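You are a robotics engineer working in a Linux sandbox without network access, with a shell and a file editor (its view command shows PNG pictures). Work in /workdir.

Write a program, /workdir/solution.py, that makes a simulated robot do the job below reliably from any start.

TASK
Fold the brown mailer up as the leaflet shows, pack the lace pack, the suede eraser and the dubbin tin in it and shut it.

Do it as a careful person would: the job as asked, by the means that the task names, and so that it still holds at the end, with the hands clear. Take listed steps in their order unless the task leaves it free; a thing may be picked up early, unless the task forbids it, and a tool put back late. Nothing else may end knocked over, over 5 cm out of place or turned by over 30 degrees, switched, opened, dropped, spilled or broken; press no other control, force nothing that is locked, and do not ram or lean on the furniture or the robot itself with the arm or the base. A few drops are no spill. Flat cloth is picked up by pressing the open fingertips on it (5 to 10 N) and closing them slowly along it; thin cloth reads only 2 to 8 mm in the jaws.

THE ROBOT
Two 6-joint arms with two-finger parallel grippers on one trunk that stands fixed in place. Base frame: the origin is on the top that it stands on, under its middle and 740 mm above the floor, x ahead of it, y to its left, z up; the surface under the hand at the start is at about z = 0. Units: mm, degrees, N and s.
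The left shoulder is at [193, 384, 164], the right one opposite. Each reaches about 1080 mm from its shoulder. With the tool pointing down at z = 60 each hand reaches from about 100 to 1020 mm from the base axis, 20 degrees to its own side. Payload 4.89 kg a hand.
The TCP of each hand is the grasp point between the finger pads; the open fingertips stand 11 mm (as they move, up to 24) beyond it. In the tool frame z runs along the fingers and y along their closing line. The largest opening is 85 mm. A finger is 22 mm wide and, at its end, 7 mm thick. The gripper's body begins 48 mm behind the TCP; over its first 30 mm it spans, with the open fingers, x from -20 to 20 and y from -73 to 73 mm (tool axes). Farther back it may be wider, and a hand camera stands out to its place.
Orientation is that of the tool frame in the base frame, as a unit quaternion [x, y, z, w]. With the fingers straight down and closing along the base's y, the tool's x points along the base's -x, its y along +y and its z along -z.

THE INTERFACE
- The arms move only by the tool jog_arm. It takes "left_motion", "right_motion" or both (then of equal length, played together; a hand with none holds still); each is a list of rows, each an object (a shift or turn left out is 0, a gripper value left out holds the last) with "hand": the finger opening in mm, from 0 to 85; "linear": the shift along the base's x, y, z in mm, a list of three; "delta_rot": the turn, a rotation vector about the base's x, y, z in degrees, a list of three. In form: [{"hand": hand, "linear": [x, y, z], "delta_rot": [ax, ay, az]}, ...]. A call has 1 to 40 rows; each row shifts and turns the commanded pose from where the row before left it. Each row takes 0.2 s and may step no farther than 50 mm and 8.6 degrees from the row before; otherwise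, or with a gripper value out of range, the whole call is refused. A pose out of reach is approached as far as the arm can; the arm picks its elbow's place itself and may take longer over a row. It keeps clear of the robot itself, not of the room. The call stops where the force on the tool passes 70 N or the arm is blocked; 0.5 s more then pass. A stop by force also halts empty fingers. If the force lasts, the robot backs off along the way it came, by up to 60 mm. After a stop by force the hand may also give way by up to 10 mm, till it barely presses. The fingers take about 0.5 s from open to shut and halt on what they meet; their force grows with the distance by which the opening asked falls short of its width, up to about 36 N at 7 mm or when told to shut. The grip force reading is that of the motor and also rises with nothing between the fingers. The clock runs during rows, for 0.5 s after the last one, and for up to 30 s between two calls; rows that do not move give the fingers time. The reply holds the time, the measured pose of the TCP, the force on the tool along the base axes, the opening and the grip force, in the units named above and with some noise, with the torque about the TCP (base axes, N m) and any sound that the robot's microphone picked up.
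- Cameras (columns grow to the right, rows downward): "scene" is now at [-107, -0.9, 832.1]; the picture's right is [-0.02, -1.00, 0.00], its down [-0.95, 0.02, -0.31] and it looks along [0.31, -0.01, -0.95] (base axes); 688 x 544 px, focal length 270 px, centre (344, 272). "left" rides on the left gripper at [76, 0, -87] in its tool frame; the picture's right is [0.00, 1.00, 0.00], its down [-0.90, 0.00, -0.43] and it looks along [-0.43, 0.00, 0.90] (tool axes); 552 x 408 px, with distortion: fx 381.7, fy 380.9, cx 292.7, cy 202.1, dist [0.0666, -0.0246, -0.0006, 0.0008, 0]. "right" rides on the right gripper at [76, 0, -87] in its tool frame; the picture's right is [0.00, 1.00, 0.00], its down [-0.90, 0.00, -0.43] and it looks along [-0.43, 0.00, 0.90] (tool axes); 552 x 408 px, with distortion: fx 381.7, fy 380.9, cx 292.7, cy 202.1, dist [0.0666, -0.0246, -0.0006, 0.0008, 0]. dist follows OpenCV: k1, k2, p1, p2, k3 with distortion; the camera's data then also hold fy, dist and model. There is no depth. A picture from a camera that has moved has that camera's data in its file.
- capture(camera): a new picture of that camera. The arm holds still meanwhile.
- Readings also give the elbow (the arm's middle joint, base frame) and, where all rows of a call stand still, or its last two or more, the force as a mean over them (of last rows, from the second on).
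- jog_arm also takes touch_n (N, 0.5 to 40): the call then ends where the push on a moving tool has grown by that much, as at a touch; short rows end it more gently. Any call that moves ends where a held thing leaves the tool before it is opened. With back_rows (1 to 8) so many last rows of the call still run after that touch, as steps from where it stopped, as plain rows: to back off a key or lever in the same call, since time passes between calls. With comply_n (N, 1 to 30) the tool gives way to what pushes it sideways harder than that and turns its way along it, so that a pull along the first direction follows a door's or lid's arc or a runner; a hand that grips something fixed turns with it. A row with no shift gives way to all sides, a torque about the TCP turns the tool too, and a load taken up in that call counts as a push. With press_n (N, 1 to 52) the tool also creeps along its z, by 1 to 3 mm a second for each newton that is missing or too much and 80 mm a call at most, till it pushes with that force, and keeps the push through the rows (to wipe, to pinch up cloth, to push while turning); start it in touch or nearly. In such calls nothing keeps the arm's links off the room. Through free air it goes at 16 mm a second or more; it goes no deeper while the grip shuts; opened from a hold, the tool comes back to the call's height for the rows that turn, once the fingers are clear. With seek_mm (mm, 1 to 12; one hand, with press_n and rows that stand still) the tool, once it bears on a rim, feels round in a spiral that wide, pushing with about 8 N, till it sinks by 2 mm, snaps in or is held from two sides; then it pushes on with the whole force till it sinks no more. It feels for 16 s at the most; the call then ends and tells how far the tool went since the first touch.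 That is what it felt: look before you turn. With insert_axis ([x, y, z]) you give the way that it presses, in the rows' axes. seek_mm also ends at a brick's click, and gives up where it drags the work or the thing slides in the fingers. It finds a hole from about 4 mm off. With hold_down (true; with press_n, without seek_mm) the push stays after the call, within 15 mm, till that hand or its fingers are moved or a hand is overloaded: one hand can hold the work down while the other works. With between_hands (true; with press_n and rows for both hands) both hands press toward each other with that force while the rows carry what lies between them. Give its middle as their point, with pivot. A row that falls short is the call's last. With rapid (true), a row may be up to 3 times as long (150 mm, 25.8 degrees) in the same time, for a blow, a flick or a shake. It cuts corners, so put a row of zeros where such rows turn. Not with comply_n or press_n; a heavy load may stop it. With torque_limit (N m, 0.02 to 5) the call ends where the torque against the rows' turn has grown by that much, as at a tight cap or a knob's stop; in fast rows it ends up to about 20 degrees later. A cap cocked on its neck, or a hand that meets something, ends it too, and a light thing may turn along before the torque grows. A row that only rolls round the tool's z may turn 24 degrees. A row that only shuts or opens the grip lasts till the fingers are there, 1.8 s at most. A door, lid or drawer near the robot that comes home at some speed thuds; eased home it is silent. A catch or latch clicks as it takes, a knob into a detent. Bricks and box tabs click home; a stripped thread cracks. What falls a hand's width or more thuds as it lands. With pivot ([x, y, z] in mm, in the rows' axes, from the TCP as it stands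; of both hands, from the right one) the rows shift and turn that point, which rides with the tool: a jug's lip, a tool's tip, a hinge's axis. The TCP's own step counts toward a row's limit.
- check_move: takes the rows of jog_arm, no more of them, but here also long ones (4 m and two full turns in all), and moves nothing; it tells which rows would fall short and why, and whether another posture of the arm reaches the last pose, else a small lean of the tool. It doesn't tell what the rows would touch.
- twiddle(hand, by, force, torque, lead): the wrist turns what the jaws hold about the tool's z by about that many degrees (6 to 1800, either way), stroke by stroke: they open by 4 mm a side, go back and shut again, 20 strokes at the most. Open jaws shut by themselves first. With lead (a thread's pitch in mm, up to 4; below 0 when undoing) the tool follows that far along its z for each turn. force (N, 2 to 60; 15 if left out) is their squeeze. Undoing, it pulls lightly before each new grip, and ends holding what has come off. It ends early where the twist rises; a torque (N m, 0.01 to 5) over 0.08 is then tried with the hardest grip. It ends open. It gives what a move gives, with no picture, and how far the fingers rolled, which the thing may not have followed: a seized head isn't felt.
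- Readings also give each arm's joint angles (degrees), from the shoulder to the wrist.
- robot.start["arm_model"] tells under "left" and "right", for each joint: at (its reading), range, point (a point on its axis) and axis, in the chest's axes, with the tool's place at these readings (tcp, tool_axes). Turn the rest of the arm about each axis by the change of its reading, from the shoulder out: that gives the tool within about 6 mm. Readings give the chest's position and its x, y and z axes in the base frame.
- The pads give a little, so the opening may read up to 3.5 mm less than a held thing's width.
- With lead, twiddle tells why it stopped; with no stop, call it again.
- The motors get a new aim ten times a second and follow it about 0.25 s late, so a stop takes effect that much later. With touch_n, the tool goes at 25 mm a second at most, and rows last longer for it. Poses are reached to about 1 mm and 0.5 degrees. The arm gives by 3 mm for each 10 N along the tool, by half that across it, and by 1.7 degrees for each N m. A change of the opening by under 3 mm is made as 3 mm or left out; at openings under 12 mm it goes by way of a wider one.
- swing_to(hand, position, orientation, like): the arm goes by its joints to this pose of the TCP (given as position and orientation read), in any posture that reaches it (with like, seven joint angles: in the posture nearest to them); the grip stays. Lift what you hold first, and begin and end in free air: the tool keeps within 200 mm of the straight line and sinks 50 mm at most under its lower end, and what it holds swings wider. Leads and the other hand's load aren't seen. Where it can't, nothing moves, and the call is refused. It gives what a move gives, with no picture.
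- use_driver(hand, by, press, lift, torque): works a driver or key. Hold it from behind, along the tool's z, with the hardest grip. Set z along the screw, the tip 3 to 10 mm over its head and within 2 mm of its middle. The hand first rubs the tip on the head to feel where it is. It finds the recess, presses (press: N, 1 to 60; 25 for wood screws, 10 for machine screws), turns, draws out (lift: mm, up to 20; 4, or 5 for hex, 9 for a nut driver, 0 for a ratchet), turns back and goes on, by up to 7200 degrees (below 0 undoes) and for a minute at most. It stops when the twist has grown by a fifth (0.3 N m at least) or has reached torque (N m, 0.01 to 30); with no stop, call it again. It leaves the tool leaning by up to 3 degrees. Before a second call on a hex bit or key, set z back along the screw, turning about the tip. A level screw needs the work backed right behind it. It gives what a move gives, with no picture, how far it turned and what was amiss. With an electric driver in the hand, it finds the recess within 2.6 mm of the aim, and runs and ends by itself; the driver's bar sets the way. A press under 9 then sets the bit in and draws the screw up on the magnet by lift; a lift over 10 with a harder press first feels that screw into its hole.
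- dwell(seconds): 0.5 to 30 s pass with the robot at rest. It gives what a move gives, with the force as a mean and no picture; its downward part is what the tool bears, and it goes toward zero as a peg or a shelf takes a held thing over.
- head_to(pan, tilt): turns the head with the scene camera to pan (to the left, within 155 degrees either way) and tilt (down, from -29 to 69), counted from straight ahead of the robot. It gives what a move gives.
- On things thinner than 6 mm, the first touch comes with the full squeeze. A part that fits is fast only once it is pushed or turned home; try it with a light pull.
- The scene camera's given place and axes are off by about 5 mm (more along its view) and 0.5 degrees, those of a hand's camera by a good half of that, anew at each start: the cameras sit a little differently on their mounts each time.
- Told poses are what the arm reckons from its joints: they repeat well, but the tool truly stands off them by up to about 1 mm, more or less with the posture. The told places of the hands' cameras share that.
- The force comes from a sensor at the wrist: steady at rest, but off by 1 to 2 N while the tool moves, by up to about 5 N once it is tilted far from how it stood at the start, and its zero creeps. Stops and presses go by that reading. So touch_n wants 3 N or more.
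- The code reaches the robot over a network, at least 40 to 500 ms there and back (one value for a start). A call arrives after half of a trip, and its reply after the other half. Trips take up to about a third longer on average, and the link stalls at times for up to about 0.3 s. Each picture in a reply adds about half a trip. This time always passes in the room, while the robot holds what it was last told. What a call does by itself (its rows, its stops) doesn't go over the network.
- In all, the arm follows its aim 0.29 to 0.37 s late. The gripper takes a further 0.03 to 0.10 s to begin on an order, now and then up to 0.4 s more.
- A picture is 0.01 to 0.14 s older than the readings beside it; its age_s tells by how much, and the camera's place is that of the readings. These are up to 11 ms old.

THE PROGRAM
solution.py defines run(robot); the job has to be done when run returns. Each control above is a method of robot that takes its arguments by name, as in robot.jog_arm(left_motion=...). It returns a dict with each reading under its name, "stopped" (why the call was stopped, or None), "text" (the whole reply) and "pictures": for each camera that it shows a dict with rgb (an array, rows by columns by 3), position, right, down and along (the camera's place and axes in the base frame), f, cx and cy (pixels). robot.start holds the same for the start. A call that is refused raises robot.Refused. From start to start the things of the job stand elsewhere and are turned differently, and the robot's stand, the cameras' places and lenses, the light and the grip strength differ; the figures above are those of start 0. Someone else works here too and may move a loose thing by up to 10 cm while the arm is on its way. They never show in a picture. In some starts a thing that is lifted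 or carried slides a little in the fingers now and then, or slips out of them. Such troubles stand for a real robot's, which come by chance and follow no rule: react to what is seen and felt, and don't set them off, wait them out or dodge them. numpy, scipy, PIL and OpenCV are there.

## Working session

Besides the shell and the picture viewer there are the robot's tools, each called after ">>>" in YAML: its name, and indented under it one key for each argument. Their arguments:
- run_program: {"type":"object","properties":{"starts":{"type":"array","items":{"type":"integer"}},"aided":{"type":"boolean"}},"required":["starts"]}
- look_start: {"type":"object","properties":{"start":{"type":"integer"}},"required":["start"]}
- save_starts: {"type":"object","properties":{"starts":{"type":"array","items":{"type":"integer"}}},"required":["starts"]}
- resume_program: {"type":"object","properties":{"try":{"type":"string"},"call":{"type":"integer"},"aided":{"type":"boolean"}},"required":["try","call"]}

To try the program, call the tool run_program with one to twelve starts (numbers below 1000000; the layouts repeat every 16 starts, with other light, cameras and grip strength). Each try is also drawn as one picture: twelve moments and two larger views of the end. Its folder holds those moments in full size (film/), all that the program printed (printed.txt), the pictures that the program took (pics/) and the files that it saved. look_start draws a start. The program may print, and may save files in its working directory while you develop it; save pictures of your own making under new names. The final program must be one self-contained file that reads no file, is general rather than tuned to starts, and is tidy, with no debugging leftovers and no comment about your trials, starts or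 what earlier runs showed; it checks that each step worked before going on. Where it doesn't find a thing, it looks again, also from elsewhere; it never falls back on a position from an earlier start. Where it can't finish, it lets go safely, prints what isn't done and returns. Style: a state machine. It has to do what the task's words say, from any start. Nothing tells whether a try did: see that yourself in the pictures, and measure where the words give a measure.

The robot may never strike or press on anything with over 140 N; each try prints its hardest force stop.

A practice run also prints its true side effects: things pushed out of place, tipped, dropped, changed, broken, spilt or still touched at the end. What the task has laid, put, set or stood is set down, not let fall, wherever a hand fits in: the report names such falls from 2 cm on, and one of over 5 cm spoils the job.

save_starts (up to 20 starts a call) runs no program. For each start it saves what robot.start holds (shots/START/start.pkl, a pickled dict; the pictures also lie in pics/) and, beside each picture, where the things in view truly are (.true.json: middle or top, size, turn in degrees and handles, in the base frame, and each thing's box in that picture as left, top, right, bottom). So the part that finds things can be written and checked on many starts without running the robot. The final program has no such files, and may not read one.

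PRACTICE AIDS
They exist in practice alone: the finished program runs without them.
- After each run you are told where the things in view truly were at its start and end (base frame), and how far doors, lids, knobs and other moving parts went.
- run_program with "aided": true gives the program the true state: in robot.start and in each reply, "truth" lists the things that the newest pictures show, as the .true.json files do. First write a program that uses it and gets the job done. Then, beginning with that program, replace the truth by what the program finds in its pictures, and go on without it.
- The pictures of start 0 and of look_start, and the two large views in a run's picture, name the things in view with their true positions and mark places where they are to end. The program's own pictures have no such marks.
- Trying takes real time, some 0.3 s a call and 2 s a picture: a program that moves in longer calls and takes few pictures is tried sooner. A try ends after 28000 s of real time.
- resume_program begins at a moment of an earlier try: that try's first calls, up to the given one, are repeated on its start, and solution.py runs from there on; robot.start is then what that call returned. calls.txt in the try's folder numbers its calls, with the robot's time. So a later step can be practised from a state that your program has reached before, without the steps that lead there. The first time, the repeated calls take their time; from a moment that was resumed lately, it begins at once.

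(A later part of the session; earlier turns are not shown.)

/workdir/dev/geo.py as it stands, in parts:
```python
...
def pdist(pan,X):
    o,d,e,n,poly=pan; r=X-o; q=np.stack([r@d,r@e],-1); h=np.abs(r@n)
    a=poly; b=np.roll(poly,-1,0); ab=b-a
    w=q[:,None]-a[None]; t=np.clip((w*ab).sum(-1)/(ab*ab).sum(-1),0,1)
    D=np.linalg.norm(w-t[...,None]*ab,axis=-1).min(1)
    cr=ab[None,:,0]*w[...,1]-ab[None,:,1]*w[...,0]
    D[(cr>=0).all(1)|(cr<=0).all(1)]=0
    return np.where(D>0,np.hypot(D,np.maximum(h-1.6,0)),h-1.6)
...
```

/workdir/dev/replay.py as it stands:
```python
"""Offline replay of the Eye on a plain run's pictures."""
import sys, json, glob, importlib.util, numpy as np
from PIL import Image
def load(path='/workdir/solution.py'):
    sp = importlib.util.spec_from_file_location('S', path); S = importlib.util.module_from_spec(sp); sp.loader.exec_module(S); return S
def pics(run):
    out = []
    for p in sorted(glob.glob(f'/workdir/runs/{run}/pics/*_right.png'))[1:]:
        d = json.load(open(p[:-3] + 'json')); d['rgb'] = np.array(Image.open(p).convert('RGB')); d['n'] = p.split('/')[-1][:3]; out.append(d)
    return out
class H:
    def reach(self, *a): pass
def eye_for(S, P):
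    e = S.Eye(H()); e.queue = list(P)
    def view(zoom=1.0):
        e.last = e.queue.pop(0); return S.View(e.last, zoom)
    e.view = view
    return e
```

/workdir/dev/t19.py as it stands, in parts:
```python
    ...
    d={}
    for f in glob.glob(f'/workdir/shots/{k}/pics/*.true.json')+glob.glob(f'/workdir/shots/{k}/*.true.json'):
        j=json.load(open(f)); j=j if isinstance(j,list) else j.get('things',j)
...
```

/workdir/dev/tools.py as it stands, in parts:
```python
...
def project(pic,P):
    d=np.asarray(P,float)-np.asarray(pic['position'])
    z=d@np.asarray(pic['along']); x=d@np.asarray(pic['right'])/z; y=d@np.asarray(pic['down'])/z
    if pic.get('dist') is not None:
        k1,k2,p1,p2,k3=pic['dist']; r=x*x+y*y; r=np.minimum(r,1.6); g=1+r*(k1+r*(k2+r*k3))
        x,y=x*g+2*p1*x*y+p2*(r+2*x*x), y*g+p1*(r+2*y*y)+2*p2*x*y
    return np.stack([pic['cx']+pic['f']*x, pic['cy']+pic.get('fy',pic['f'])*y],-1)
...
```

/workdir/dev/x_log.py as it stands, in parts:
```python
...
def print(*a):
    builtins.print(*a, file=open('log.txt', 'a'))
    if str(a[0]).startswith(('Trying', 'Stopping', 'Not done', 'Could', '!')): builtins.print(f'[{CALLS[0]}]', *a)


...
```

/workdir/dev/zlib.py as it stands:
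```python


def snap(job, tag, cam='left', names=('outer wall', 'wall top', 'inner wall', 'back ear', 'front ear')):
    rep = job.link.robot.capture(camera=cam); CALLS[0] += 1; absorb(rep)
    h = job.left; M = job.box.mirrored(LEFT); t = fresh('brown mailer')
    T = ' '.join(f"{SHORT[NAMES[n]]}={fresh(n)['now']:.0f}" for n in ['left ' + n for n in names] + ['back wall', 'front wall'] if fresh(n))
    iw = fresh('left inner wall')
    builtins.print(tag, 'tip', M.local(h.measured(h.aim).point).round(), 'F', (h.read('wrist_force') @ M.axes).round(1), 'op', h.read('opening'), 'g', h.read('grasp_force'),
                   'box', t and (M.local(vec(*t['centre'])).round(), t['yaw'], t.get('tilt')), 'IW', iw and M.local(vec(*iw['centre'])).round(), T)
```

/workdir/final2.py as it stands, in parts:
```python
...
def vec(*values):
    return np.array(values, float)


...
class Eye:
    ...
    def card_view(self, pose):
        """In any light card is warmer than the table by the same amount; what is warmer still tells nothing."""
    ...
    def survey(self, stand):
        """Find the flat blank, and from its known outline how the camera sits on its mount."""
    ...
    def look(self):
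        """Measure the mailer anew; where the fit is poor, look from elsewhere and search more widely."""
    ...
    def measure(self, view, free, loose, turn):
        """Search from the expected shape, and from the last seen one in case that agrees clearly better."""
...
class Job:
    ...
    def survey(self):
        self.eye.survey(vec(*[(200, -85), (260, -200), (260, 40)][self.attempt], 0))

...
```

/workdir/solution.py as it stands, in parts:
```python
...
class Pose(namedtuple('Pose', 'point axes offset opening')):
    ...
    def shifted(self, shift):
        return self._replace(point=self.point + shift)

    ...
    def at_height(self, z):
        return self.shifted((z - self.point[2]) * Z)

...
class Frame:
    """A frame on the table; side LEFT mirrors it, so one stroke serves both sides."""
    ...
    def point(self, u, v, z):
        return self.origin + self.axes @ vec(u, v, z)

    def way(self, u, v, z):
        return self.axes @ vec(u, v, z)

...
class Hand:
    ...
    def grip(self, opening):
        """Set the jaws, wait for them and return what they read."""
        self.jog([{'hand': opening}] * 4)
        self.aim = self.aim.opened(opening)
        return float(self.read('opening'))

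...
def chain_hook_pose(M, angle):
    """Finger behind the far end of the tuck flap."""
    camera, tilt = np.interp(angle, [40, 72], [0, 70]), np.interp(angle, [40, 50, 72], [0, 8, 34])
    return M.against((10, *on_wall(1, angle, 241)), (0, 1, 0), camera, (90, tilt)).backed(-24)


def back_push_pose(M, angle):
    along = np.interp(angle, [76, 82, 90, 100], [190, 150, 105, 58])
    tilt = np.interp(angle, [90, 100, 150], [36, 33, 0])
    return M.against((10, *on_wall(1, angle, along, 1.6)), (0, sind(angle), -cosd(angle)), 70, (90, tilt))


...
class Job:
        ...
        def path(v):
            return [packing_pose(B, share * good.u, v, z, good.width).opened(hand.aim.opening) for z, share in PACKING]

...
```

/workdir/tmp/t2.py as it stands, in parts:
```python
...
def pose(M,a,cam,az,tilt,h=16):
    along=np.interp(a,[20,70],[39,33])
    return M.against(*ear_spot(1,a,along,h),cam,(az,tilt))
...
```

View /workdir/tmp/b.png

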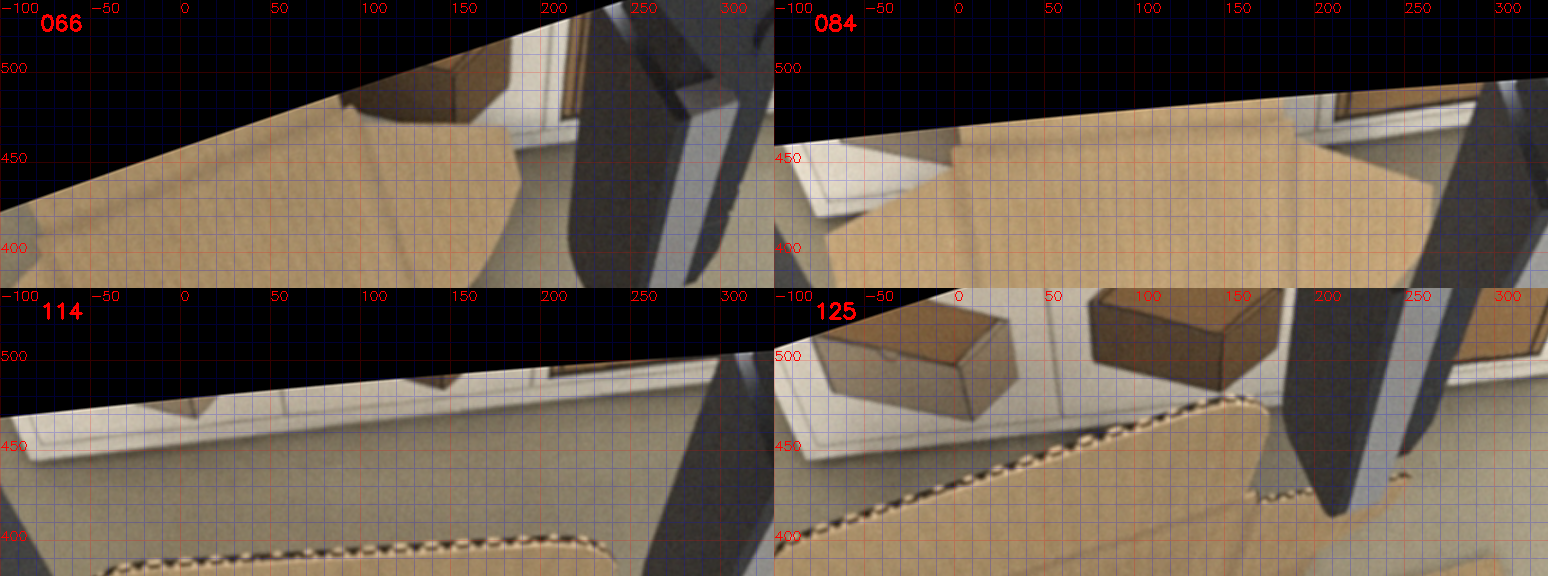

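```bash
cd /workdir && sed -n 63,86p runs/078_start237/calls.txt; cat > tmp/l1.py <<'E'
import zlib, sys; sys.path.append('dev'); sys.path.insert(0,'.')
import numpy as np, geo, kin
import solution as S
def clr(pose,leaf,hand='right'):
    X0,names=geo.grip(pose.opening); X=pose.tcp+X0@pose.axes.T
    D=geo.pdist(leaf,X); i=D.argmin(); best=(round(float(D[i]),1),str(names[i]))
    r=kin.arm(hand,pose.tcp,pose.axes,pose.opening)
    if r is not None:
        for k,a,b,rad in r[1]:
            if k in('w1','w2','w3','fa'):
                Y=a+np.linspace(0,1,8)[:,None]*(b-a); d=geo.pdist(leaf,Y).min()-rad
                if d<best[0]: best=(round(float(d),1),k)
    return best
if __name__=='__main__':
  for lay in (13,11,0,3,14):
    L=geo.LEAF[lay]
    for dx in (0,8):
      B=S.Frame(210+dx,-115,-85)
      for ang in (27,31,35,39):
        p=S.chain_hook_pose(B,ang).shifted(B.way(0,18,0))
        print(lay,dx,ang,p.point.round(),clr(p,L),'hook',min(clr(S.chain_hook_pose(B,a),L) for a in np.linspace(ang,72,8)),
          'push',min(clr(S.back_push_pose(B,a),L) for a in np.arange(76,145,8)),
          'leave',clr(S.back_push_pose(B,100).shifted(B.way(0,70,30)),L), clr(S.back_push_pose(B,100).shifted(B.way(0,90,30)).at_height(290),L))
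E
python3 tmp/l1.py; sed -n 683,845p solution.py
```

```text
63 171.5 s jog_arm
64 174.9 s jog_arm
65 179.2 s jog_arm
66 182.9 s jog_arm
67 185.0 s jog_arm
68 188.7 s jog_arm
69 189.9 s jog_arm
70 191.4 s jog_arm
71 192.6 s jog_arm
72 198.2 s jog_arm
73 205.4 s jog_arm
74 207.6 s jog_arm
75 209.8 s jog_arm
76 211.2 s jog_arm
77 214.4 s jog_arm
78 217.5 s jog_arm
79 219.6 s jog_arm
80 221.0 s jog_arm
81 222.5 s jog_arm
82 224.9 s jog_arm
83 227.4 s jog_arm
84 228.9 s jog_arm
85 234.3 s jog_arm
86 234.6 s capture
13 0 27 [ 501. -100.   87.] (-1.0, 'fin') hook (13.5, 'fin') push (89.0, 'cam') leave (50.0, 'cam') (151.1, 'cam')
13 0 31 [ 493. -100.  102.] (14.2, 'fin') hook (28.8, 'fin') push (89.0, 'cam') leave (50.0, 'cam') (151.1, 'cam')
13 0 35 [ 484. -101.  116.] (29.9, 'fin') hook (44.5, 'fin') push (89.0, 'cam') leave (50.0, 'cam') (151.1, 'cam')
13 0 39 [ 474. -102.  129.] (46.0, 'fin') hook (60.5, 'fin') push (89.0, 'cam') leave (50.0, 'cam') (151.1, 'cam')
13 8 27 [ 509. -100.   87.] (-1.5, 'fin') hook (7.1, 'fin') push (82.6, 'cam') leave (43.6, 'cam') (144.7, 'cam')
13 8 31 [ 501. -100.  102.] (7.8, 'fin') hook (22.4, 'fin') push (82.6, 'cam') leave (43.6, 'cam') (144.7, 'cam')
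13 8 35 [ 492. -101.  116.] (23.5, 'fin') hook (38.0, 'fin') push (82.6, 'cam') leave (43.6, 'cam') (144.7, 'cam')
13 8 39 [ 482. -102.  129.] (39.6, 'fin') hook (54.1, 'fin') push (82.6, 'cam') leave (43.6, 'cam') (144.7, 'cam')
11 0 27 [ 501. -100.   87.] (-1.6, 'link') hook (4.4, 'fin') push (77.7, 'cam') leave (38.9, 'cam') (139.9, 'cam')
11 0 31 [ 493. -100.  102.] (5.1, 'fin') hook (19.6, 'fin') push (77.7, 'cam') leave (38.9, 'cam') (139.9, 'cam')
11 0 35 [ 484. -101.  116.] (20.8, 'fin') hook (35.3, 'fin') push (77.7, 'cam') leave (38.9, 'cam') (139.9, 'cam')
11 0 39 [ 474. -102.  129.] (36.8, 'fin') hook (51.3, 'fin') push (77.7, 'cam') leave (38.9, 'cam') (139.9, 'cam')
11 8 27 [ 509. -100.   87.] (-1.6, 'fin') hook (-1.5, 'fin') push (71.2, 'cam') leave (32.4, 'cam') (133.5, 'cam')
11 8 31 [ 501. -100.  102.] (-1.4, 'fin') hook (13.1, 'fin') push (71.2, 'cam') leave (32.4, 'cam') (133.5, 'cam')
11 8 35 [ 492. -101.  116.] (14.3, 'fin') hook (28.8, 'fin') push (71.2, 'cam') leave (32.4, 'cam') (133.5, 'cam')
11 8 39 [ 482. -102.  129.] (30.3, 'fin') hook (44.8, 'fin') push (71.2, 'cam') leave (32.4, 'cam') (133.5, 'cam')
0 0 27 [ 501. -100.   87.] (5.2, 'fin') hook (19.7, 'fin') push (94.0, 'cam') leave (55.0, 'cam') (156.1, 'cam')
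0 0 31 [ 493. -100.  102.] (20.4, 'fin') hook (35.0, 'fin') push (94.0, 'cam') leave (55.0, 'cam') (156.1, 'cam')
0 0 35 [ 484. -101.  116.] (36.1, 'fin') hook (50.7, 'fin') push (94.0, 'cam') leave (55.0, 'cam') (156.1, 'cam')
0 0 39 [ 474. -102.  129.] (52.2, 'fin') hook (66.8, 'fin') push (94.0, 'cam') leave (55.0, 'cam') (156.1, 'cam')
0 8 27 [ 509. -100.   87.] (-1.3, 'fin') hook (13.3, 'fin') push (87.6, 'cam') leave (48.6, 'cam') (149.6, 'cam')
0 8 31 [ 501. -100.  102.] (14.0, 'fin') hook (28.5, 'fin') push (87.6, 'cam') leave (48.6, 'cam') (149.6, 'cam')
0 8 35 [ 492. -101.  116.] (29.7, 'fin') hook (44.2, 'fin') push (87.6, 'cam') leave (48.6, 'cam') (149.6, 'cam')
0 8 39 [ 482. -102.  129.] (45.7, 'fin') hook (60.3, 'fin') push (87.6, 'cam') leave (48.6, 'cam') (149.6, 'cam')
3 0 27 [ 501. -100.   87.] (8.4, 'fin') hook (22.7, 'fin') push (94.4, 'cam') leave (56.3, 'cam') (157.5, 'cam')
3 0 31 [ 493. -100.  102.] (23.5, 'fin') hook (37.9, 'fin') push (94.4, 'cam') leave (56.3, 'cam') (157.5, 'cam')
3 0 35 [ 484. -101.  116.] (39.1, 'fin') hook (53.5, 'fin') push (94.4, 'cam') leave (56.3, 'cam') (157.5, 'cam')
3 0 39 [ 474. -102.  129.] (55.1, 'fin') hook (69.4, 'fin') push (94.4, 'cam') leave (56.3, 'cam') (157.5, 'cam')
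3 8 27 [ 509. -100.   87.] (1.9, 'fin') hook (16.3, 'fin') push (88.0, 'cam') leave (49.8, 'cam') (151.1, 'cam')
3 8 31 [ 501. -100.  102.] (17.1, 'fin') hook (31.4, 'fin') push (88.0, 'cam') leave (49.8, 'cam') (151.1, 'cam')
3 8 35 [ 492. -101.  116.] (32.7, 'fin') hook (47.0, 'fin') push (88.0, 'cam') leave (49.8, 'cam') (151.1, 'cam')
3 8 39 [ 482. -102.  129.] (48.6, 'fin') hook (63.0, 'fin') push (88.0, 'cam') leave (49.8, 'cam') (151.1, 'cam')
14 0 27 [ 501. -100.   87.] (19.5, 'fin') hook (33.9, 'fin') push (106.3, 'cam') leave (67.8, 'cam') (169.0, 'cam')
14 0 31 [ 493. -100.  102.] (34.6, 'fin') hook (49.1, 'fin') push (106.3, 'cam') leave (67.8, 'cam') (169.0, 'cam')
14 0 35 [ 484. -101.  116.] (50.3, 'fin') hook (64.7, 'fin') push (106.3, 'cam') leave (67.8, 'cam') (169.0, 'cam')
14 0 39 [ 474. -102.  129.] (66.3, 'fin') hook (80.7, 'fin') push (106.3, 'cam') leave (67.8, 'cam') (169.0, 'cam')
14 8 27 [ 509. -100.   87.] (13.0, 'fin') hook (27.4, 'fin') push (99.8, 'cam') leave (61.4, 'cam') (162.5, 'cam')
14 8 31 [ 501. -100.  102.] (28.2, 'fin') hook (42.6, 'fin') push (99.8, 'cam') leave (61.4, 'cam') (162.5, 'cam')
14 8 35 [ 492. -101.  116.] (43.8, 'fin') hook (58.2, 'fin') push (99.8, 'cam') leave (61.4, 'cam') (162.5, 'cam')
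14 8 39 [ 482. -102.  129.] (59.8, 'fin') hook (74.2, 'fin') push (99.8, 'cam') leave (61.4, 'cam') (162.5, 'cam')


class Eye:
    """The right hand's camera, and what it has measured of the mailer."""

    def __init__(self, hand):
        self.hand, self.found, self.tint = hand, False, None
        self.shape = dict.fromkeys(['x', 'y', 'yaw', *PANELS, *MOUNT], 0.0)
        self.rest = dict.fromkeys(PANELS, 0.0)
        self.expected, self.settled, self.overview = {}, set(), None
        self.contents, self.lost = {}, set()

    @property
    def box(self):
        return frame_of({**self.shape, **self.expected})

    def expect(self, crease, angle):
        self.expected[crease] = angle

    def expect_at(self, place):
        self.expected.update(x=place.x, y=place.y, yaw=place.yaw)

    def settle(self, crease, angle):
        """Take note of a crease that the locked walls keep at this angle."""
        self.shape[crease] = self.rest[crease] = angle
        self.expected.pop(crease, None)
        self.settled.add(crease)

    def view(self, zoom=1.0):
        return View(self.hand.link.robot.capture(camera=self.hand.name)['pictures'][self.hand.name], zoom)

    def card_view(self, pose):
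        """In any light card is warmer than the table by the same amount; what is warmer still tells nothing."""
        self.hand.reach(pose)
        view = self.view()
        warmth = view.tint.sum(axis=2)
        if not self.found:
            counts, levels = np.histogram(warmth[view.free], 200, (-0.6, 1.4))
            counts = np.convolve(counts, np.hanning(11), 'same')
            level = levels[np.argmax(counts[:-24] * counts[24:])] + 0.245
            self.tint = np.median(view.tint[np.abs(warmth - level) < 0.08], axis=0)
        view.match = np.interp(warmth - self.tint.sum(), [-0.22, -0.02, 0.08, 0.16], [-1, 1, 1, 0]) * view.free
        return view

    def survey(self, stand):
        """Find the flat blank, and from its known outline how the camera sits on its mount."""
        views = [self.card_view(view_pose(stand + 470 * Z, stand, X))]
        fit, shape = Fit(mailer_solids, views), {**self.shape, 'x': stand[0], 'y': stand[1], 'yaw': 0}
        for turns, reach in ((range(0, 360, 5), 180), (range(-4, 5), 30), ([0], 9)):
            shape = fit.place(shape, turns, reach)
        shape, agreement = fit.refine(shape, shape, PLACE)
        if agreement < 0.3:
            raise Failed('the blank is not in sight')
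        box = frame_of(shape)
        middle = np.maximum(box.point(0, 50, 0), vec(200, -300, 0))
        views += [self.card_view(view_pose(middle + z * Z, middle, box.way(*below, 0)))
                  for z, below in ((450, (-1, 0.1)), (450, (1, 0.1)), (260, (0, 1)))]
        shape, agreement = Fit(mailer_solids, views).refine(shape, shape, {**PLACE, **MOUNT})
        if agreement < 0.6:
            raise Failed('the views of the blank do not agree')
        self.shape, self.found = {**shape, 'yaw': (shape['yaw'] + 270) % 360 - 270}, True

    def look(self):
        """Measure the mailer anew; where the fit is poor, look from elsewhere and search more widely."""
        box, lying = self.box, max(self.shape[BACK], self.expected.get(BACK, 0)) < 50
        free = [crease for crease in PANELS if crease not in self.settled and (crease != FLOOR or lying)]
        loose = [crease for crease in free if crease in self.expected or crease in (FLOOR, BACK)]
        for u, v, z in ((0, -20, 440), (-50, -60, 480), (50, 0, 480)):
            eye = np.maximum(box.point(u, v, z), vec(190, -300, 0))
            view = self.card_view(view_pose(eye, box.point(0, 25, 0), box.way(0, 1, 0)))
            shape, agreement = self.measure(view, free, loose, 48 if u else 8)
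            if agreement > 0.6:
                shape[BACK], shape[FLOOR] = shape[BACK] + shape[FLOOR], 0.0
                shape.update({ear: ear_angle(view, shape, ear) for ear in loose if 'ear' in ear[0] and shape[ear] > 20})
                self.rest.update({crease: shape[crease] for crease in loose})
                self.shape, self.expected, self.overview = shape, {}, view
                return
            box, loose = frame_of(shape), free
        raise Failed('the mailer does not look as it should')

    def measure(self, view, free, loose, turn):
        """Search from the expected shape, and from the last seen one in case that agrees clearly better."""
        fit, finds = Fit(mailer_solids, [view]), []
        spreads = {**dict.fromkeys(self.settled, 0.4), **dict.fromkeys(free, 2), **dict.fromkeys(loose, 10), **PLACE}
        for shape in [{**self.shape, **self.expected}] + [self.shape] * bool(self.expected):
            for turns, reach in ((range(-turn, turn + 1, 4), 120), ((-2, 0, 2), 15)):
                shape = fit.place(shape, turns, reach)
                for crease in loose:
                    shape = fit.bend(shape, crease, range(0, 25, 3) if crease == FLOOR else range(-21, 112, 3))
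            prior = {**shape, **self.rest, **{crease: shape[crease] for crease in loose}}
            finds.append(fit.refine(shape, prior, spreads))
        return finds[-1] if finds[-1][1] > finds[0][1] + 0.03 else finds[0]

    def spot(self, good, view, base=4.0, play=1.0):
        """Where a good is whose underside is near the height base; None if the view does not show it."""
        tint = view.tint - self.tint
        inside = np.minimum(tint - good.tints[0], good.tints[1] - tint).min(axis=2)
        view.match = cv2.morphologyEx(np.clip(inside / 0.1, -1, 1), cv2.MORPH_CLOSE, np.ones((5, 5))) * view.free
        fit, best, place = Fit(lambda trial: good_solids(good, trial), [view]), 0.45, None
        _, _, blobs, middles = cv2.connectedComponentsWithStats(np.uint8(view.match > 0))
        for area, middle in zip(blobs[1:, cv2.CC_STAT_AREA], middles[1:]):
            x, y, _ = view.locate(middle, base + 14, self.shape)
            shape = {**self.shape, 'x': x, 'y': y, 'yaw': -90, 'z': base, 'tilt': 0}
            if 0.2 < area / max(view.paint(fit.model(shape), shape).sum(), 1) < 2:
                shape = fit.place(fit.place(shape, range(0, 180, 10), 21), range(-6, 7, 3), 9)
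                shape, agreement = fit.refine(shape, shape, {**PLACE, 'z': play, 'tilt': play})
                if agreement > best:
                    yaw = (shape['yaw'] + 205) % 180 - 205 if good.length > good.width else -90
                    best, place = agreement, Frame(shape['x'], shape['y'], yaw)
        return place

    def sight(self, good, view):
        """Spot a good that lies somewhere, and note whether that is in the box."""
        place = self.spot(good, view)
        if place:
            u, v, _ = self.box.local(place.origin)
            self.contents[good.name] = Frame(u, v, place.yaw - self.box.yaw) if abs(u) < 80 and abs(v) < 50 else None
        return place

    def in_box(self, good):
        """A good's place in the box's frame, or None.

        One that is hidden is where it was last seen or put; one that is lost may be lying upside down."""
        if not self.sight(good, self.overview) and good.name in self.lost:
            self.sight(good._replace(tints=BARE_METAL), self.overview)
        return self.contents.get(good.name)

    def find(self, good):
        """Search the tray, then the table round the box."""
        for eye, target, below in (((150, 90, 300), (130, 260, 0), Y), ((190, 40, 430), (240, 120, 0), X),
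                                   ((200, -85, 470), (250, -85, 0), X)):
            self.hand.reach(view_pose(vec(*eye), vec(*target), below))
            place = self.sight(good, self.view())
            if place:
                return place
        self.lost.add(good.name)
        raise Failed(f'the {good.name} is not in sight')

    def follow(self, good, place):
        """Come down over a good, looking again till it stays where it was seen."""
        for z in (120, 60, 60, 60):
            self.hand.fly(carry_pose(place, z, 85))
            before, place = place, self.spot(good, self.view())
            if not place:
                break
            if z == 60 and place.near(before, 5):
                return place
        raise Failed(f'the {good.name} has been moved')

    def overhang(self, good):
        """How far the held good's middle is from the fingertips; where glare hides it, touch has to tell."""
        tips = self.hand.aim.point
        place = self.spot(good, self.view(0.5), tips[2] - 6, 2)
        overhang = (place.origin - tips) * (1, 1, 0) if place else np.zeros(3)
        if np.linalg.norm(overhang) > 16:
            raise Failed(f'the {good.name} has slid in the jaws')
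        return overhang


def ear_angle(view, shape, ear):
    """A folded ear stands in front of other card, so it is told by the flutes in its cut edge."""
    rim = np.array(between([vec(4, 74.5, 0), vec(24, 74.5, 0), vec(46, 62, 0)], 10))
```

```bash
cd /workdir && cat tmp/r1.py | head -60; sed -n 470,682p solution.py | sed -n 1,110p
```

```text
import sys; sys.path.append('/workdir/dev')
from replay import *
import pickle
S=load(); P=pics('073_start225'); e=eye_for(S,P)
e.survey(S.vec(200,-85,0)); print({k:round(float(v),1) for k,v in e.shape.items() if abs(v)>0.05})
B,F=S.BACK,S.FRONT
print([p['n'] for p in e.queue])
steps=[dict(x=0),{B:38},dict(x=210,y=-115),{B:82,('back ear',1):-15,('back ear',-1):-15},dict(x=278,y=-80,yaw=-72),{},{F:25},{F:86,('front ear',1):-15,('front ear',-1):-15},
 {'x':295,'y':-85,'yaw':-93,('back ear',1):66,('front ear',1):88},{'x':295,'y':-85,'yaw':-93,('back ear',-1):66,('front ear',-1):88},{'x':295,'y':-85,'yaw':-93,('back ear',-1):66},{'x':295,'y':-85,'yaw':-93,('back ear',-1):66}]
steps[0]=dict(x=210,y=-115)
steps=[dict(x=210,y=-115),{B:38},dict(x=210,y=-115),{B:38},{B:82,('back ear',1):-15,('back ear',-1):-15},dict(x=278,y=-80,yaw=-72)]+steps[6:]
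ea=S.ear_angle
def ear_angle(view,shape,ear):
    a=ea(view,shape,ear); print('   ear',ear,'fit',round(shape[ear],1),'ripple',a); return a
S.ear_angle=ear_angle
for ex in steps:
    e.expected=dict(ex); pre=dict(shape=dict(e.shape),rest=dict(e.rest),expected=dict(ex),tint=e.tint)
    try: e.look()
    except S.Failed as f: print(f)
    print(e.last['n'],{k:round(float(v)) for k,v in e.shape.items() if abs(v)>3 and k[0]!='mount'})
    pickle.dump((pre,e.shape,e.last),open(f"tmp/r225_{e.last['n']}.pkl",'wb'))
    if not e.queue: break

def strip(length, near, far=None):
    return [(0, -near), (length, -(far or near)), (length, far or near), (0, near)]


def block(along, across, up):
    return np.array([(a, b, c) for a in along for b in across for c in up], float)


def mailer_panels():
    """Each crease: the panel that it is on, its place and heading there, and the outline beyond it."""
    ear = [(0, 3), (43, 3), (47, 7), (47, 61), (24, 74.5), (0, 74.5)]
    wing = [(0, 3), (20, 7), (37, 16), (52, 29), (65.5, 45), (65.5, 70), (0, 96)]
    flap = [(a, side * b) for a, b in [(0, 72.5), (46, 72.5), (58, 69), (65.5, 61), (68.5, 50)] for side in (-1, 1)]
    panels = {FLOOR: (None, (51.5, 0), 180, strip(103, 88)),
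              BACK: (None, (51.5, 0), 0, strip(75.5, 85)),
              FRONT: (FLOOR, (103, 0), 0, strip(75.5, 85)),
              LID: (BACK, (75.5, 0), 0, strip(99.5, 77.5)),
              FLAP: (LID, (99.5, 0), 0, flap)}
    for side in (LEFT, RIGHT):
        panels.update({('back ear', side): (BACK, (0, 85 * side), 90 * side, ear),
                       ('front ear', side): (FRONT, (0, 85 * side), 90 * side, ear),
                       ('wing', side): (LID, (0, 77.5 * side), 90 * side, wing),
                       ('outer', side): (FLOOR, (51.5, 88 * side), 90 * side, strip(76, 53.5)),
                       ('top', side): (('outer', side), (76, 0), 0, strip(6.5, 49)),
                       ('inner', side): (('top', side), (6.5, 0), 0, strip(74, 49, 46.5))})
    return {crease: (parent, vec(*place, 0), np.column_stack([bearing(heading), abs(bearing(heading + 90)), Z]),
                     np.array([(*corner, face) for face in (-1.6, 1.6) for corner in outline]))
            for crease, (parent, place, heading, outline) in panels.items()}


FLOOR, BACK, FRONT, LID, FLAP = (('floor', 0), ('back', 0), ('front', 0), ('lid', 0), ('flap', 0))
PANELS = mailer_panels()
PLACE = {'x': 30, 'y': 30, 'yaw': 10}
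MOUNT = {('mount', i): spread for i, spread in enumerate([2, 2, 4, 0.3, 0.3, 0.3])}

# A good is known by its coloured solids and their range of tint, counted from the card's; its place in
# the box is at (u, v), and length leaves room for the eraser's bare end whichever way it points.
Good = namedtuple('Good', 'name solids tints length width u v')
SLEEVE = [block((-22, 22), across, up)
          for across, up in [((-14.2, 14.2), (16, 17)), ((-14.2, -14), (2, 17)), ((14, 14.2), (2, 17))]]
TIN_LID = [np.array([26.7 * bearing(a) + z * Z for a in range(0, 360, 18) for z in (10, 17)])]
GOODS = (Good('lace pack', [block((-44.7, 44.7), (-15.7, 15.7), (1, 17))], ((-0.2, 0.38), (0.2, 9)), 90, 32, -48, 2.5),
         Good('suede eraser', SLEEVE, ((-9, -0.25), (-0.42, 9)), 84, 29, 49, 2),
         Good('dubbin tin', TIN_LID, ((0.25, -9), (9, 0.08)), 54, 54, 1, 2))
BARE_METAL = (-0.3, -0.4), (-0.03, -0.08)


def frame_of(shape):
    return Frame(shape['x'], shape['y'], shape['yaw'])


def panel_frames(shape):
    """Origin and axes of each panel: away from its crease, along it, and toward the inside."""
    box = frame_of(shape)
    frames = {None: (box.point(0, 0, 1.6), box.axes[:, [1, 0, 2]])}
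    for crease, (parent, place, heading, _) in PANELS.items():
        (origin, axes), c, s = frames[parent], cosd(shape[crease]), sind(shape[crease])
        frames[crease] = origin + axes @ place, axes @ heading @ np.array([[c, 0, -s], [0, 1, 0], [s, 0, c]])
    return frames


def mailer_solids(shape):
    frames = panel_frames(shape)
    return [frames[crease][0] + panel[3] @ frames[crease][1].T for crease, panel in PANELS.items()]


def stowage_fault(good, place):
    """The least shift (u, v) that brings a good in the box clear of where the wings and the tuck flap come down."""
    half = np.abs(place.axes[:2, :2]) @ (good.length / 2, good.width / 2)
    half_u, half_v = half if good.length > good.width else (good.width / 2,) * 2
    return vec(np.clip(place.x, half_u - 75, 75 - half_u) - place.x, max(half_v - 46.5 - place.y, 0))


def good_solids(good, shape):
    place = frame_of(shape)
    return [place.point(0, 0, shape['z']) + solid @ (place.axes @ spin(shape['tilt'] * Y)).T for solid in good.solids]


# ---------------------------------------------------------------- sight

FINGERS = [np.int32([(0, 408), (0, 372), (45, 345), (105, 272), (148, 268), (155, 320), (108, 408)]),
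           np.int32([(437, 268), (430, 320), (478, 408), (552, 408), (552, 355), (482, 272)])]


class View:
    """A picture without distortion; match is 1 where it shows the thing sought, -1 where not, 0 where unknown."""

    def __init__(self, picture, zoom=1.0):
        focal, centre = vec(picture['f'], picture['fy']), vec(picture['cx'], picture['cy'])
        self.focal, self.centre = zoom * focal, zoom * (centre + 0.5) - 0.5
        self.position = np.array(picture['position'])
        self.axes = np.column_stack([picture[axis] for axis in ('right', 'down', 'along')])
        lens = np.column_stack([focal[0] * X, focal[1] * Y, vec(*centre, 1)]), np.array(picture['dist'])
        layers = np.dstack([picture['rgb'], cv2.fillPoly(np.ones(picture['rgb'].shape[:2]), FINGERS, 0)])
        layers = cv2.resize(cv2.undistort(np.float32(layers), *lens), None, None, zoom, zoom, cv2.INTER_AREA)
        self.free = cv2.erode(layers[..., 3], np.ones((11, 11)), borderValue=0) > 0.99
        logs = np.log(cv2.GaussianBlur(layers[..., :3], (0, 0), 0.7) + 4)
        self.brightness, self.tint = logs[..., 1], logs[..., :2] - logs[..., 1:]
        self.match = None

    def camera(self, shape):
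        mount = [shape[key] for key in MOUNT]
        return self.position + self.axes @ mount[:3], self.axes @ spin(mount[3:])

    def project(self, points, shape):
        position, axes = self.camera(shape)
        local = (points - position) @ axes
        return self.centre + self.focal * local[..., :2] / np.maximum(local[..., 2:], 1)
```

```bash
cd /workdir && cat dev/replay.py; cat > tmp/l2.py <<'E'
import zlib, sys; sys.path.append('/workdir/dev'); sys.path.append('/workdir/tmp')
from replay import *
import pickle, re
S=load(); B=S.BACK
out={}
for run in sys.argv[2:]:
    P=pics(run); e=eye_for(S,P)
    e.survey(S.vec(200,-85,0))
    e.look()
    rec=[]
    for k in range(6):
        last=dict(e.shape)
        if k==0: e.expected={B:30}
        else: e.expected={B:max(last[B],30),'x':210,'y':-115}
        try: e.look()
        except S.Failed as f: print(run,f); break
        if e.shape[B]>60: break
        rec.append((e.last['n'],)+tuple(round(float(e.shape[q]),1) for q in ('x','y','yaw',B,S.LID,S.FLAP)))
    print(run,rec,flush=True); out[run]=rec
pickle.dump(out,open(sys.argv[1],'wb'))
E
(python3 tmp/l2.py tmp/la.pkl 078_start23{6,7,8,9} 078_start24{0,1} > tmp/o1.txt 2>&1 &) ; timeout 550 python3 tmp/l2.py tmp/lb.pkl 078_start24{2,3,4,5,6,7} > tmp/o2.txt 2>&1; sleep 15; cat tmp/o1.txt tmp/o2.txt
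```

```text
"""Offline replay of the Eye on a plain run's pictures."""
import sys, json, glob, importlib.util, numpy as np
from PIL import Image
def load(path='/workdir/solution.py'):
    sp = importlib.util.spec_from_file_location('S', path); S = importlib.util.module_from_spec(sp); sp.loader.exec_module(S); return S
def pics(run):
    out = []
    for p in sorted(glob.glob(f'/workdir/runs/{run}/pics/*_right.png'))[1:]:
        d = json.load(open(p[:-3] + 'json')); d['rgb'] = np.array(Image.open(p).convert('RGB')); d['n'] = p.split('/')[-1][:3]; out.append(d)
    return out
class H:
    def reach(self, *a): pass
def eye_for(S, P):
    e = S.Eye(H()); e.queue = list(P)
    def view(zoom=1.0):
        e.last = e.queue.pop(0); return S.View(e.last, zoom)
    e.view = view
    return e
078_start236 [('049', 170.6, -8.7, -123.6, 25.0, -0.3, 0.0), ('061', 211.7, -95.0, -117.2, 23.9, 0.4, 0.1), ('071', 212.3, -109.5, -116.2, 22.8, 0.4, 0.0), ('104', 211.7, -113.0, -83.4, 18.9, 3.9, 1.0), ('130', 209.0, -110.4, -84.4, 28.7, 3.8, 1.0)]
078_start237 [('053', 142.7, -103.2, -71.2, 32.6, -0.0, 0.0), ('066', 208.8, -106.2, -67.4, 29.3, -0.7, -0.0), ('084', 211.5, -111.2, -85.4, 44.8, 0.3, -0.0)]
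078_start238 [('054', 147.6, -127.0, -130.0, 23.7, 0.3, 0.1), ('065', 195.3, -119.2, -132.3, 22.1, -0.6, 0.0), ('076', 206.3, -115.9, -133.2, 23.1, 0.6, 0.0), ('125', 210.6, -111.7, -84.7, 35.3, -1.6, 0.0)]
078_start239 [('049', 164.1, -71.9, -106.3, 29.8, -0.4, -0.0), ('061', 209.0, -105.6, -102.9, 26.3, -0.7, -0.0), ('081', 209.4, -103.7, -83.3, 45.3, 0.7, 0.0), ('091', 210.6, -111.6, -82.7, 25.0, -0.5, 0.0), ('116', 207.4, -108.3, -83.4, 33.6, -0.2, 0.0)]
078_start240 [('052', 151.4, -124.1, -94.3, 32.8, -0.1, 0.0), ('065', 203.8, -113.9, -94.8, 28.5, -0.5, -0.0), ('085', 203.9, -112.3, -83.3, 28.5, -0.5, -0.0)]
078_start241 [('052', 159.3, -92.6, -94.8, 31.8, -0.4, -0.0), ('063', 207.4, -107.1, -92.3, 28.2, -0.9, 0.0), ('085', 207.7, -107.0, -82.7, 28.3, -0.7, 0.0)]
078_start242 [('049', 150.0, -83.4, -70.4, 31.3, -0.2, 0.0), ('061', 209.3, -102.3, -66.4, 27.4, -0.6, 0.0), ('074', 210.5, -110.4, -65.9, 27.8, -0.7, 0.0), ('095', 213.2, -115.3, -85.9, 47.4, 0.5, 0.0), ('121', 211.1, -112.7, -87.0, 33.9, -0.2, 0.0)]
078_start243 [('052', 158.5, -82.3, -60.2, 32.5, -0.2, 0.0), ('065', 206.5, -101.2, -56.9, 28.5, -1.2, 0.0), ('076', 209.4, -110.6, -56.4, 28.0, -1.0, 0.0), ('119', 211.6, -114.3, -86.2, 40.8, 9.6, -0.4)]
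078_start244 [('052', 136.3, -125.6, -80.8, 32.7, -0.2, -0.0), ('065', 209.9, -110.1, -78.9, 28.6, -0.6, 0.0), ('084', 211.3, -110.9, -86.8, 28.0, -0.4, 0.0)]
078_start245 [('051', 147.4, -123.9, -94.0, 31.1, -0.3, -0.0), ('063', 205.2, -113.0, -94.0, 27.7, -0.7, 0.0), ('083', 206.3, -111.3, -83.6, 26.8, -0.6, 0.0), ('109', 204.2, -108.5, -84.6, 35.0, -0.0, 0.0)]
078_start246 [('048', 166.9, -67.4, -127.4, 23.2, -0.6, 0.0), ('060', 205.8, -103.1, -125.4, 23.2, -0.1, 0.0), ('070', 209.5, -111.0, -124.8, 22.5, -0.2, 0.1), ('120', 212.7, -108.0, -84.3, 38.1, -4.1, -0.0)]
078_start247 [('052', 108.1, -127.5, -96.9, 31.3, 0.1, -0.0), ('064', 195.0, -113.9, -97.8, 27.5, -0.7, -0.0), ('074', 207.6, -113.8, -97.7, 27.4, -0.6, 0.0), ('095', 207.0, -112.8, -83.2, 26.8, -0.9, 0.0), ('120', 205.9, -111.7, -84.0, 34.7, -0.3, 0.0)]
```

```bash
cd /workdir && cat > tmp/l3.py <<'E'
import zlib, sys; sys.path.append('/workdir/dev'); sys.path.append('/workdir/tmp')
from replay import *
S=load(); B=S.BACK
for run,n in [a.split(':') for a in sys.argv[1:]]:
    P=pics(run); e=eye_for(S,P)
    e.survey(S.vec(200,-85,0))
    e.queue=[p for p in P if p['n']==n]
    v=e.card_view(None); base=dict(e.shape)
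    free=list(S.PANELS)
    for a0 in (28,45):
        e.shape={**base,B:a0,'x':210,'y':-112,'yaw':-85}; e.expected={}; e.rest[B]=a0
        sh,ag=e.measure(v,free,[S.FLOOR,B],8)
        print(run,n,a0,round(ag,3),[round(float(sh[q]),1) for q in ('x','y','yaw',B,S.FLOOR,S.LID,S.FLAP)],flush=True)
E
(python3 tmp/l3.py 078_start237:084 078_start239:081 078_start237:066 > tmp/o1.txt 2>&1 &) ; python3 tmp/l3.py 078_start242:095 078_start243:119 078_start244:084 > tmp/o2.txt 2>&1; sleep 5; cat tmp/o1.txt tmp/o2.txt
```

```text
078_start237 084 28 0.752 [210.9, -111.0, -85.4, 28.2, -0.7, -0.6, -0.0]
078_start237 084 45 0.752 [210.9, -111.0, -85.4, 28.1, -0.8, -0.6, -0.0]
078_start239 081 28 0.913 [208.8, -103.7, -83.2, 26.1, -1.1, -0.6, -0.0]
078_start239 081 45 0.917 [208.8, -103.7, -83.2, 26.0, -1.1, -0.6, -0.0]
078_start237 066 28 0.737 [209.3, -106.1, -67.4, 45.6, -0.3, 0.6, 0.0]
078_start237 066 45 0.732 [209.3, -106.1, -67.4, 45.4, -0.3, 0.6, 0.0]
078_start242 095 28 0.906 [212.4, -115.2, -86.0, 26.3, -0.9, -0.5, 0.0]
078_start242 095 45 0.929 [212.4, -115.2, -86.0, 26.3, -0.9, -0.5, 0.0]
078_start243 119 28 0.922 [211.5, -114.1, -86.2, 36.2, -0.4, -0.2, 0.0]
078_start243 119 45 0.922 [211.5, -114.1, -86.2, 36.2, -0.4, -0.2, 0.0]
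078_start244 084 28 0.891 [211.3, -110.9, -86.8, 28.3, -0.4, -0.4, 0.0]
078_start244 084 45 0.888 [211.3, -110.9, -86.8, 28.3, -0.4, -0.4, 0.0]
```

```bash
cd /workdir && cat > tmp/l4.py <<'E'
import zlib, sys; sys.path.append('/workdir/dev')
from tools import *
ims=[]
for lay in (13,11,0,3):
    f=glob.glob(f'shots/{lay}/pics/*scene.png')[0]; p=load(f)
    d=json.load(open(f.replace('.png','.true.json'))); d=d if isinstance(d,list) else d.get('things',d)
    t=[t for t in d if 'leaflet' in t['name']][0]; c=np.array(t['centre']); a=np.radians(t['yaw'])
    U=np.array([np.cos(a),np.sin(a),0]); V=np.array([-np.sin(a),np.cos(a),0]); foot=np.array([c[0],c[1],0])-96.5*V
    l,tp,r,b=t['box']; S=3; im=cv2.resize(p['rgb'],None,None,S,S,cv2.INTER_CUBIC)
    for sl,col in ((54,(255,0,0)),(63,(0,200,0)),(70,(0,0,255))):
        top=foot+265*(V/np.tan(np.radians(sl))+[0,0,1])
        q=(project(p,np.array([foot-210*U,foot+210*U,top+210*U,top-210*U]))+.5)*S
        cv2.polylines(im,[np.int32(q)],True,col,1)
    im=im[max(tp-15,0)*S:(b+15)*S,max(l-15,0)*S:(r+15)*S]; s=min(700/im.shape[1],500/im.shape[0]); im=cv2.resize(im,None,None,s,s,cv2.INTER_AREA)
    o=np.zeros((500,700,3),np.uint8); o[:im.shape[0],:im.shape[1]]=im[:500,:700]; ims.append(o)
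Image.fromarray(np.vstack([np.hstack(ims[:2]),np.hstack(ims[2:])])).save('tmp/c.png')
E
python3 tmp/l4.py
```

```text
(no output)
```

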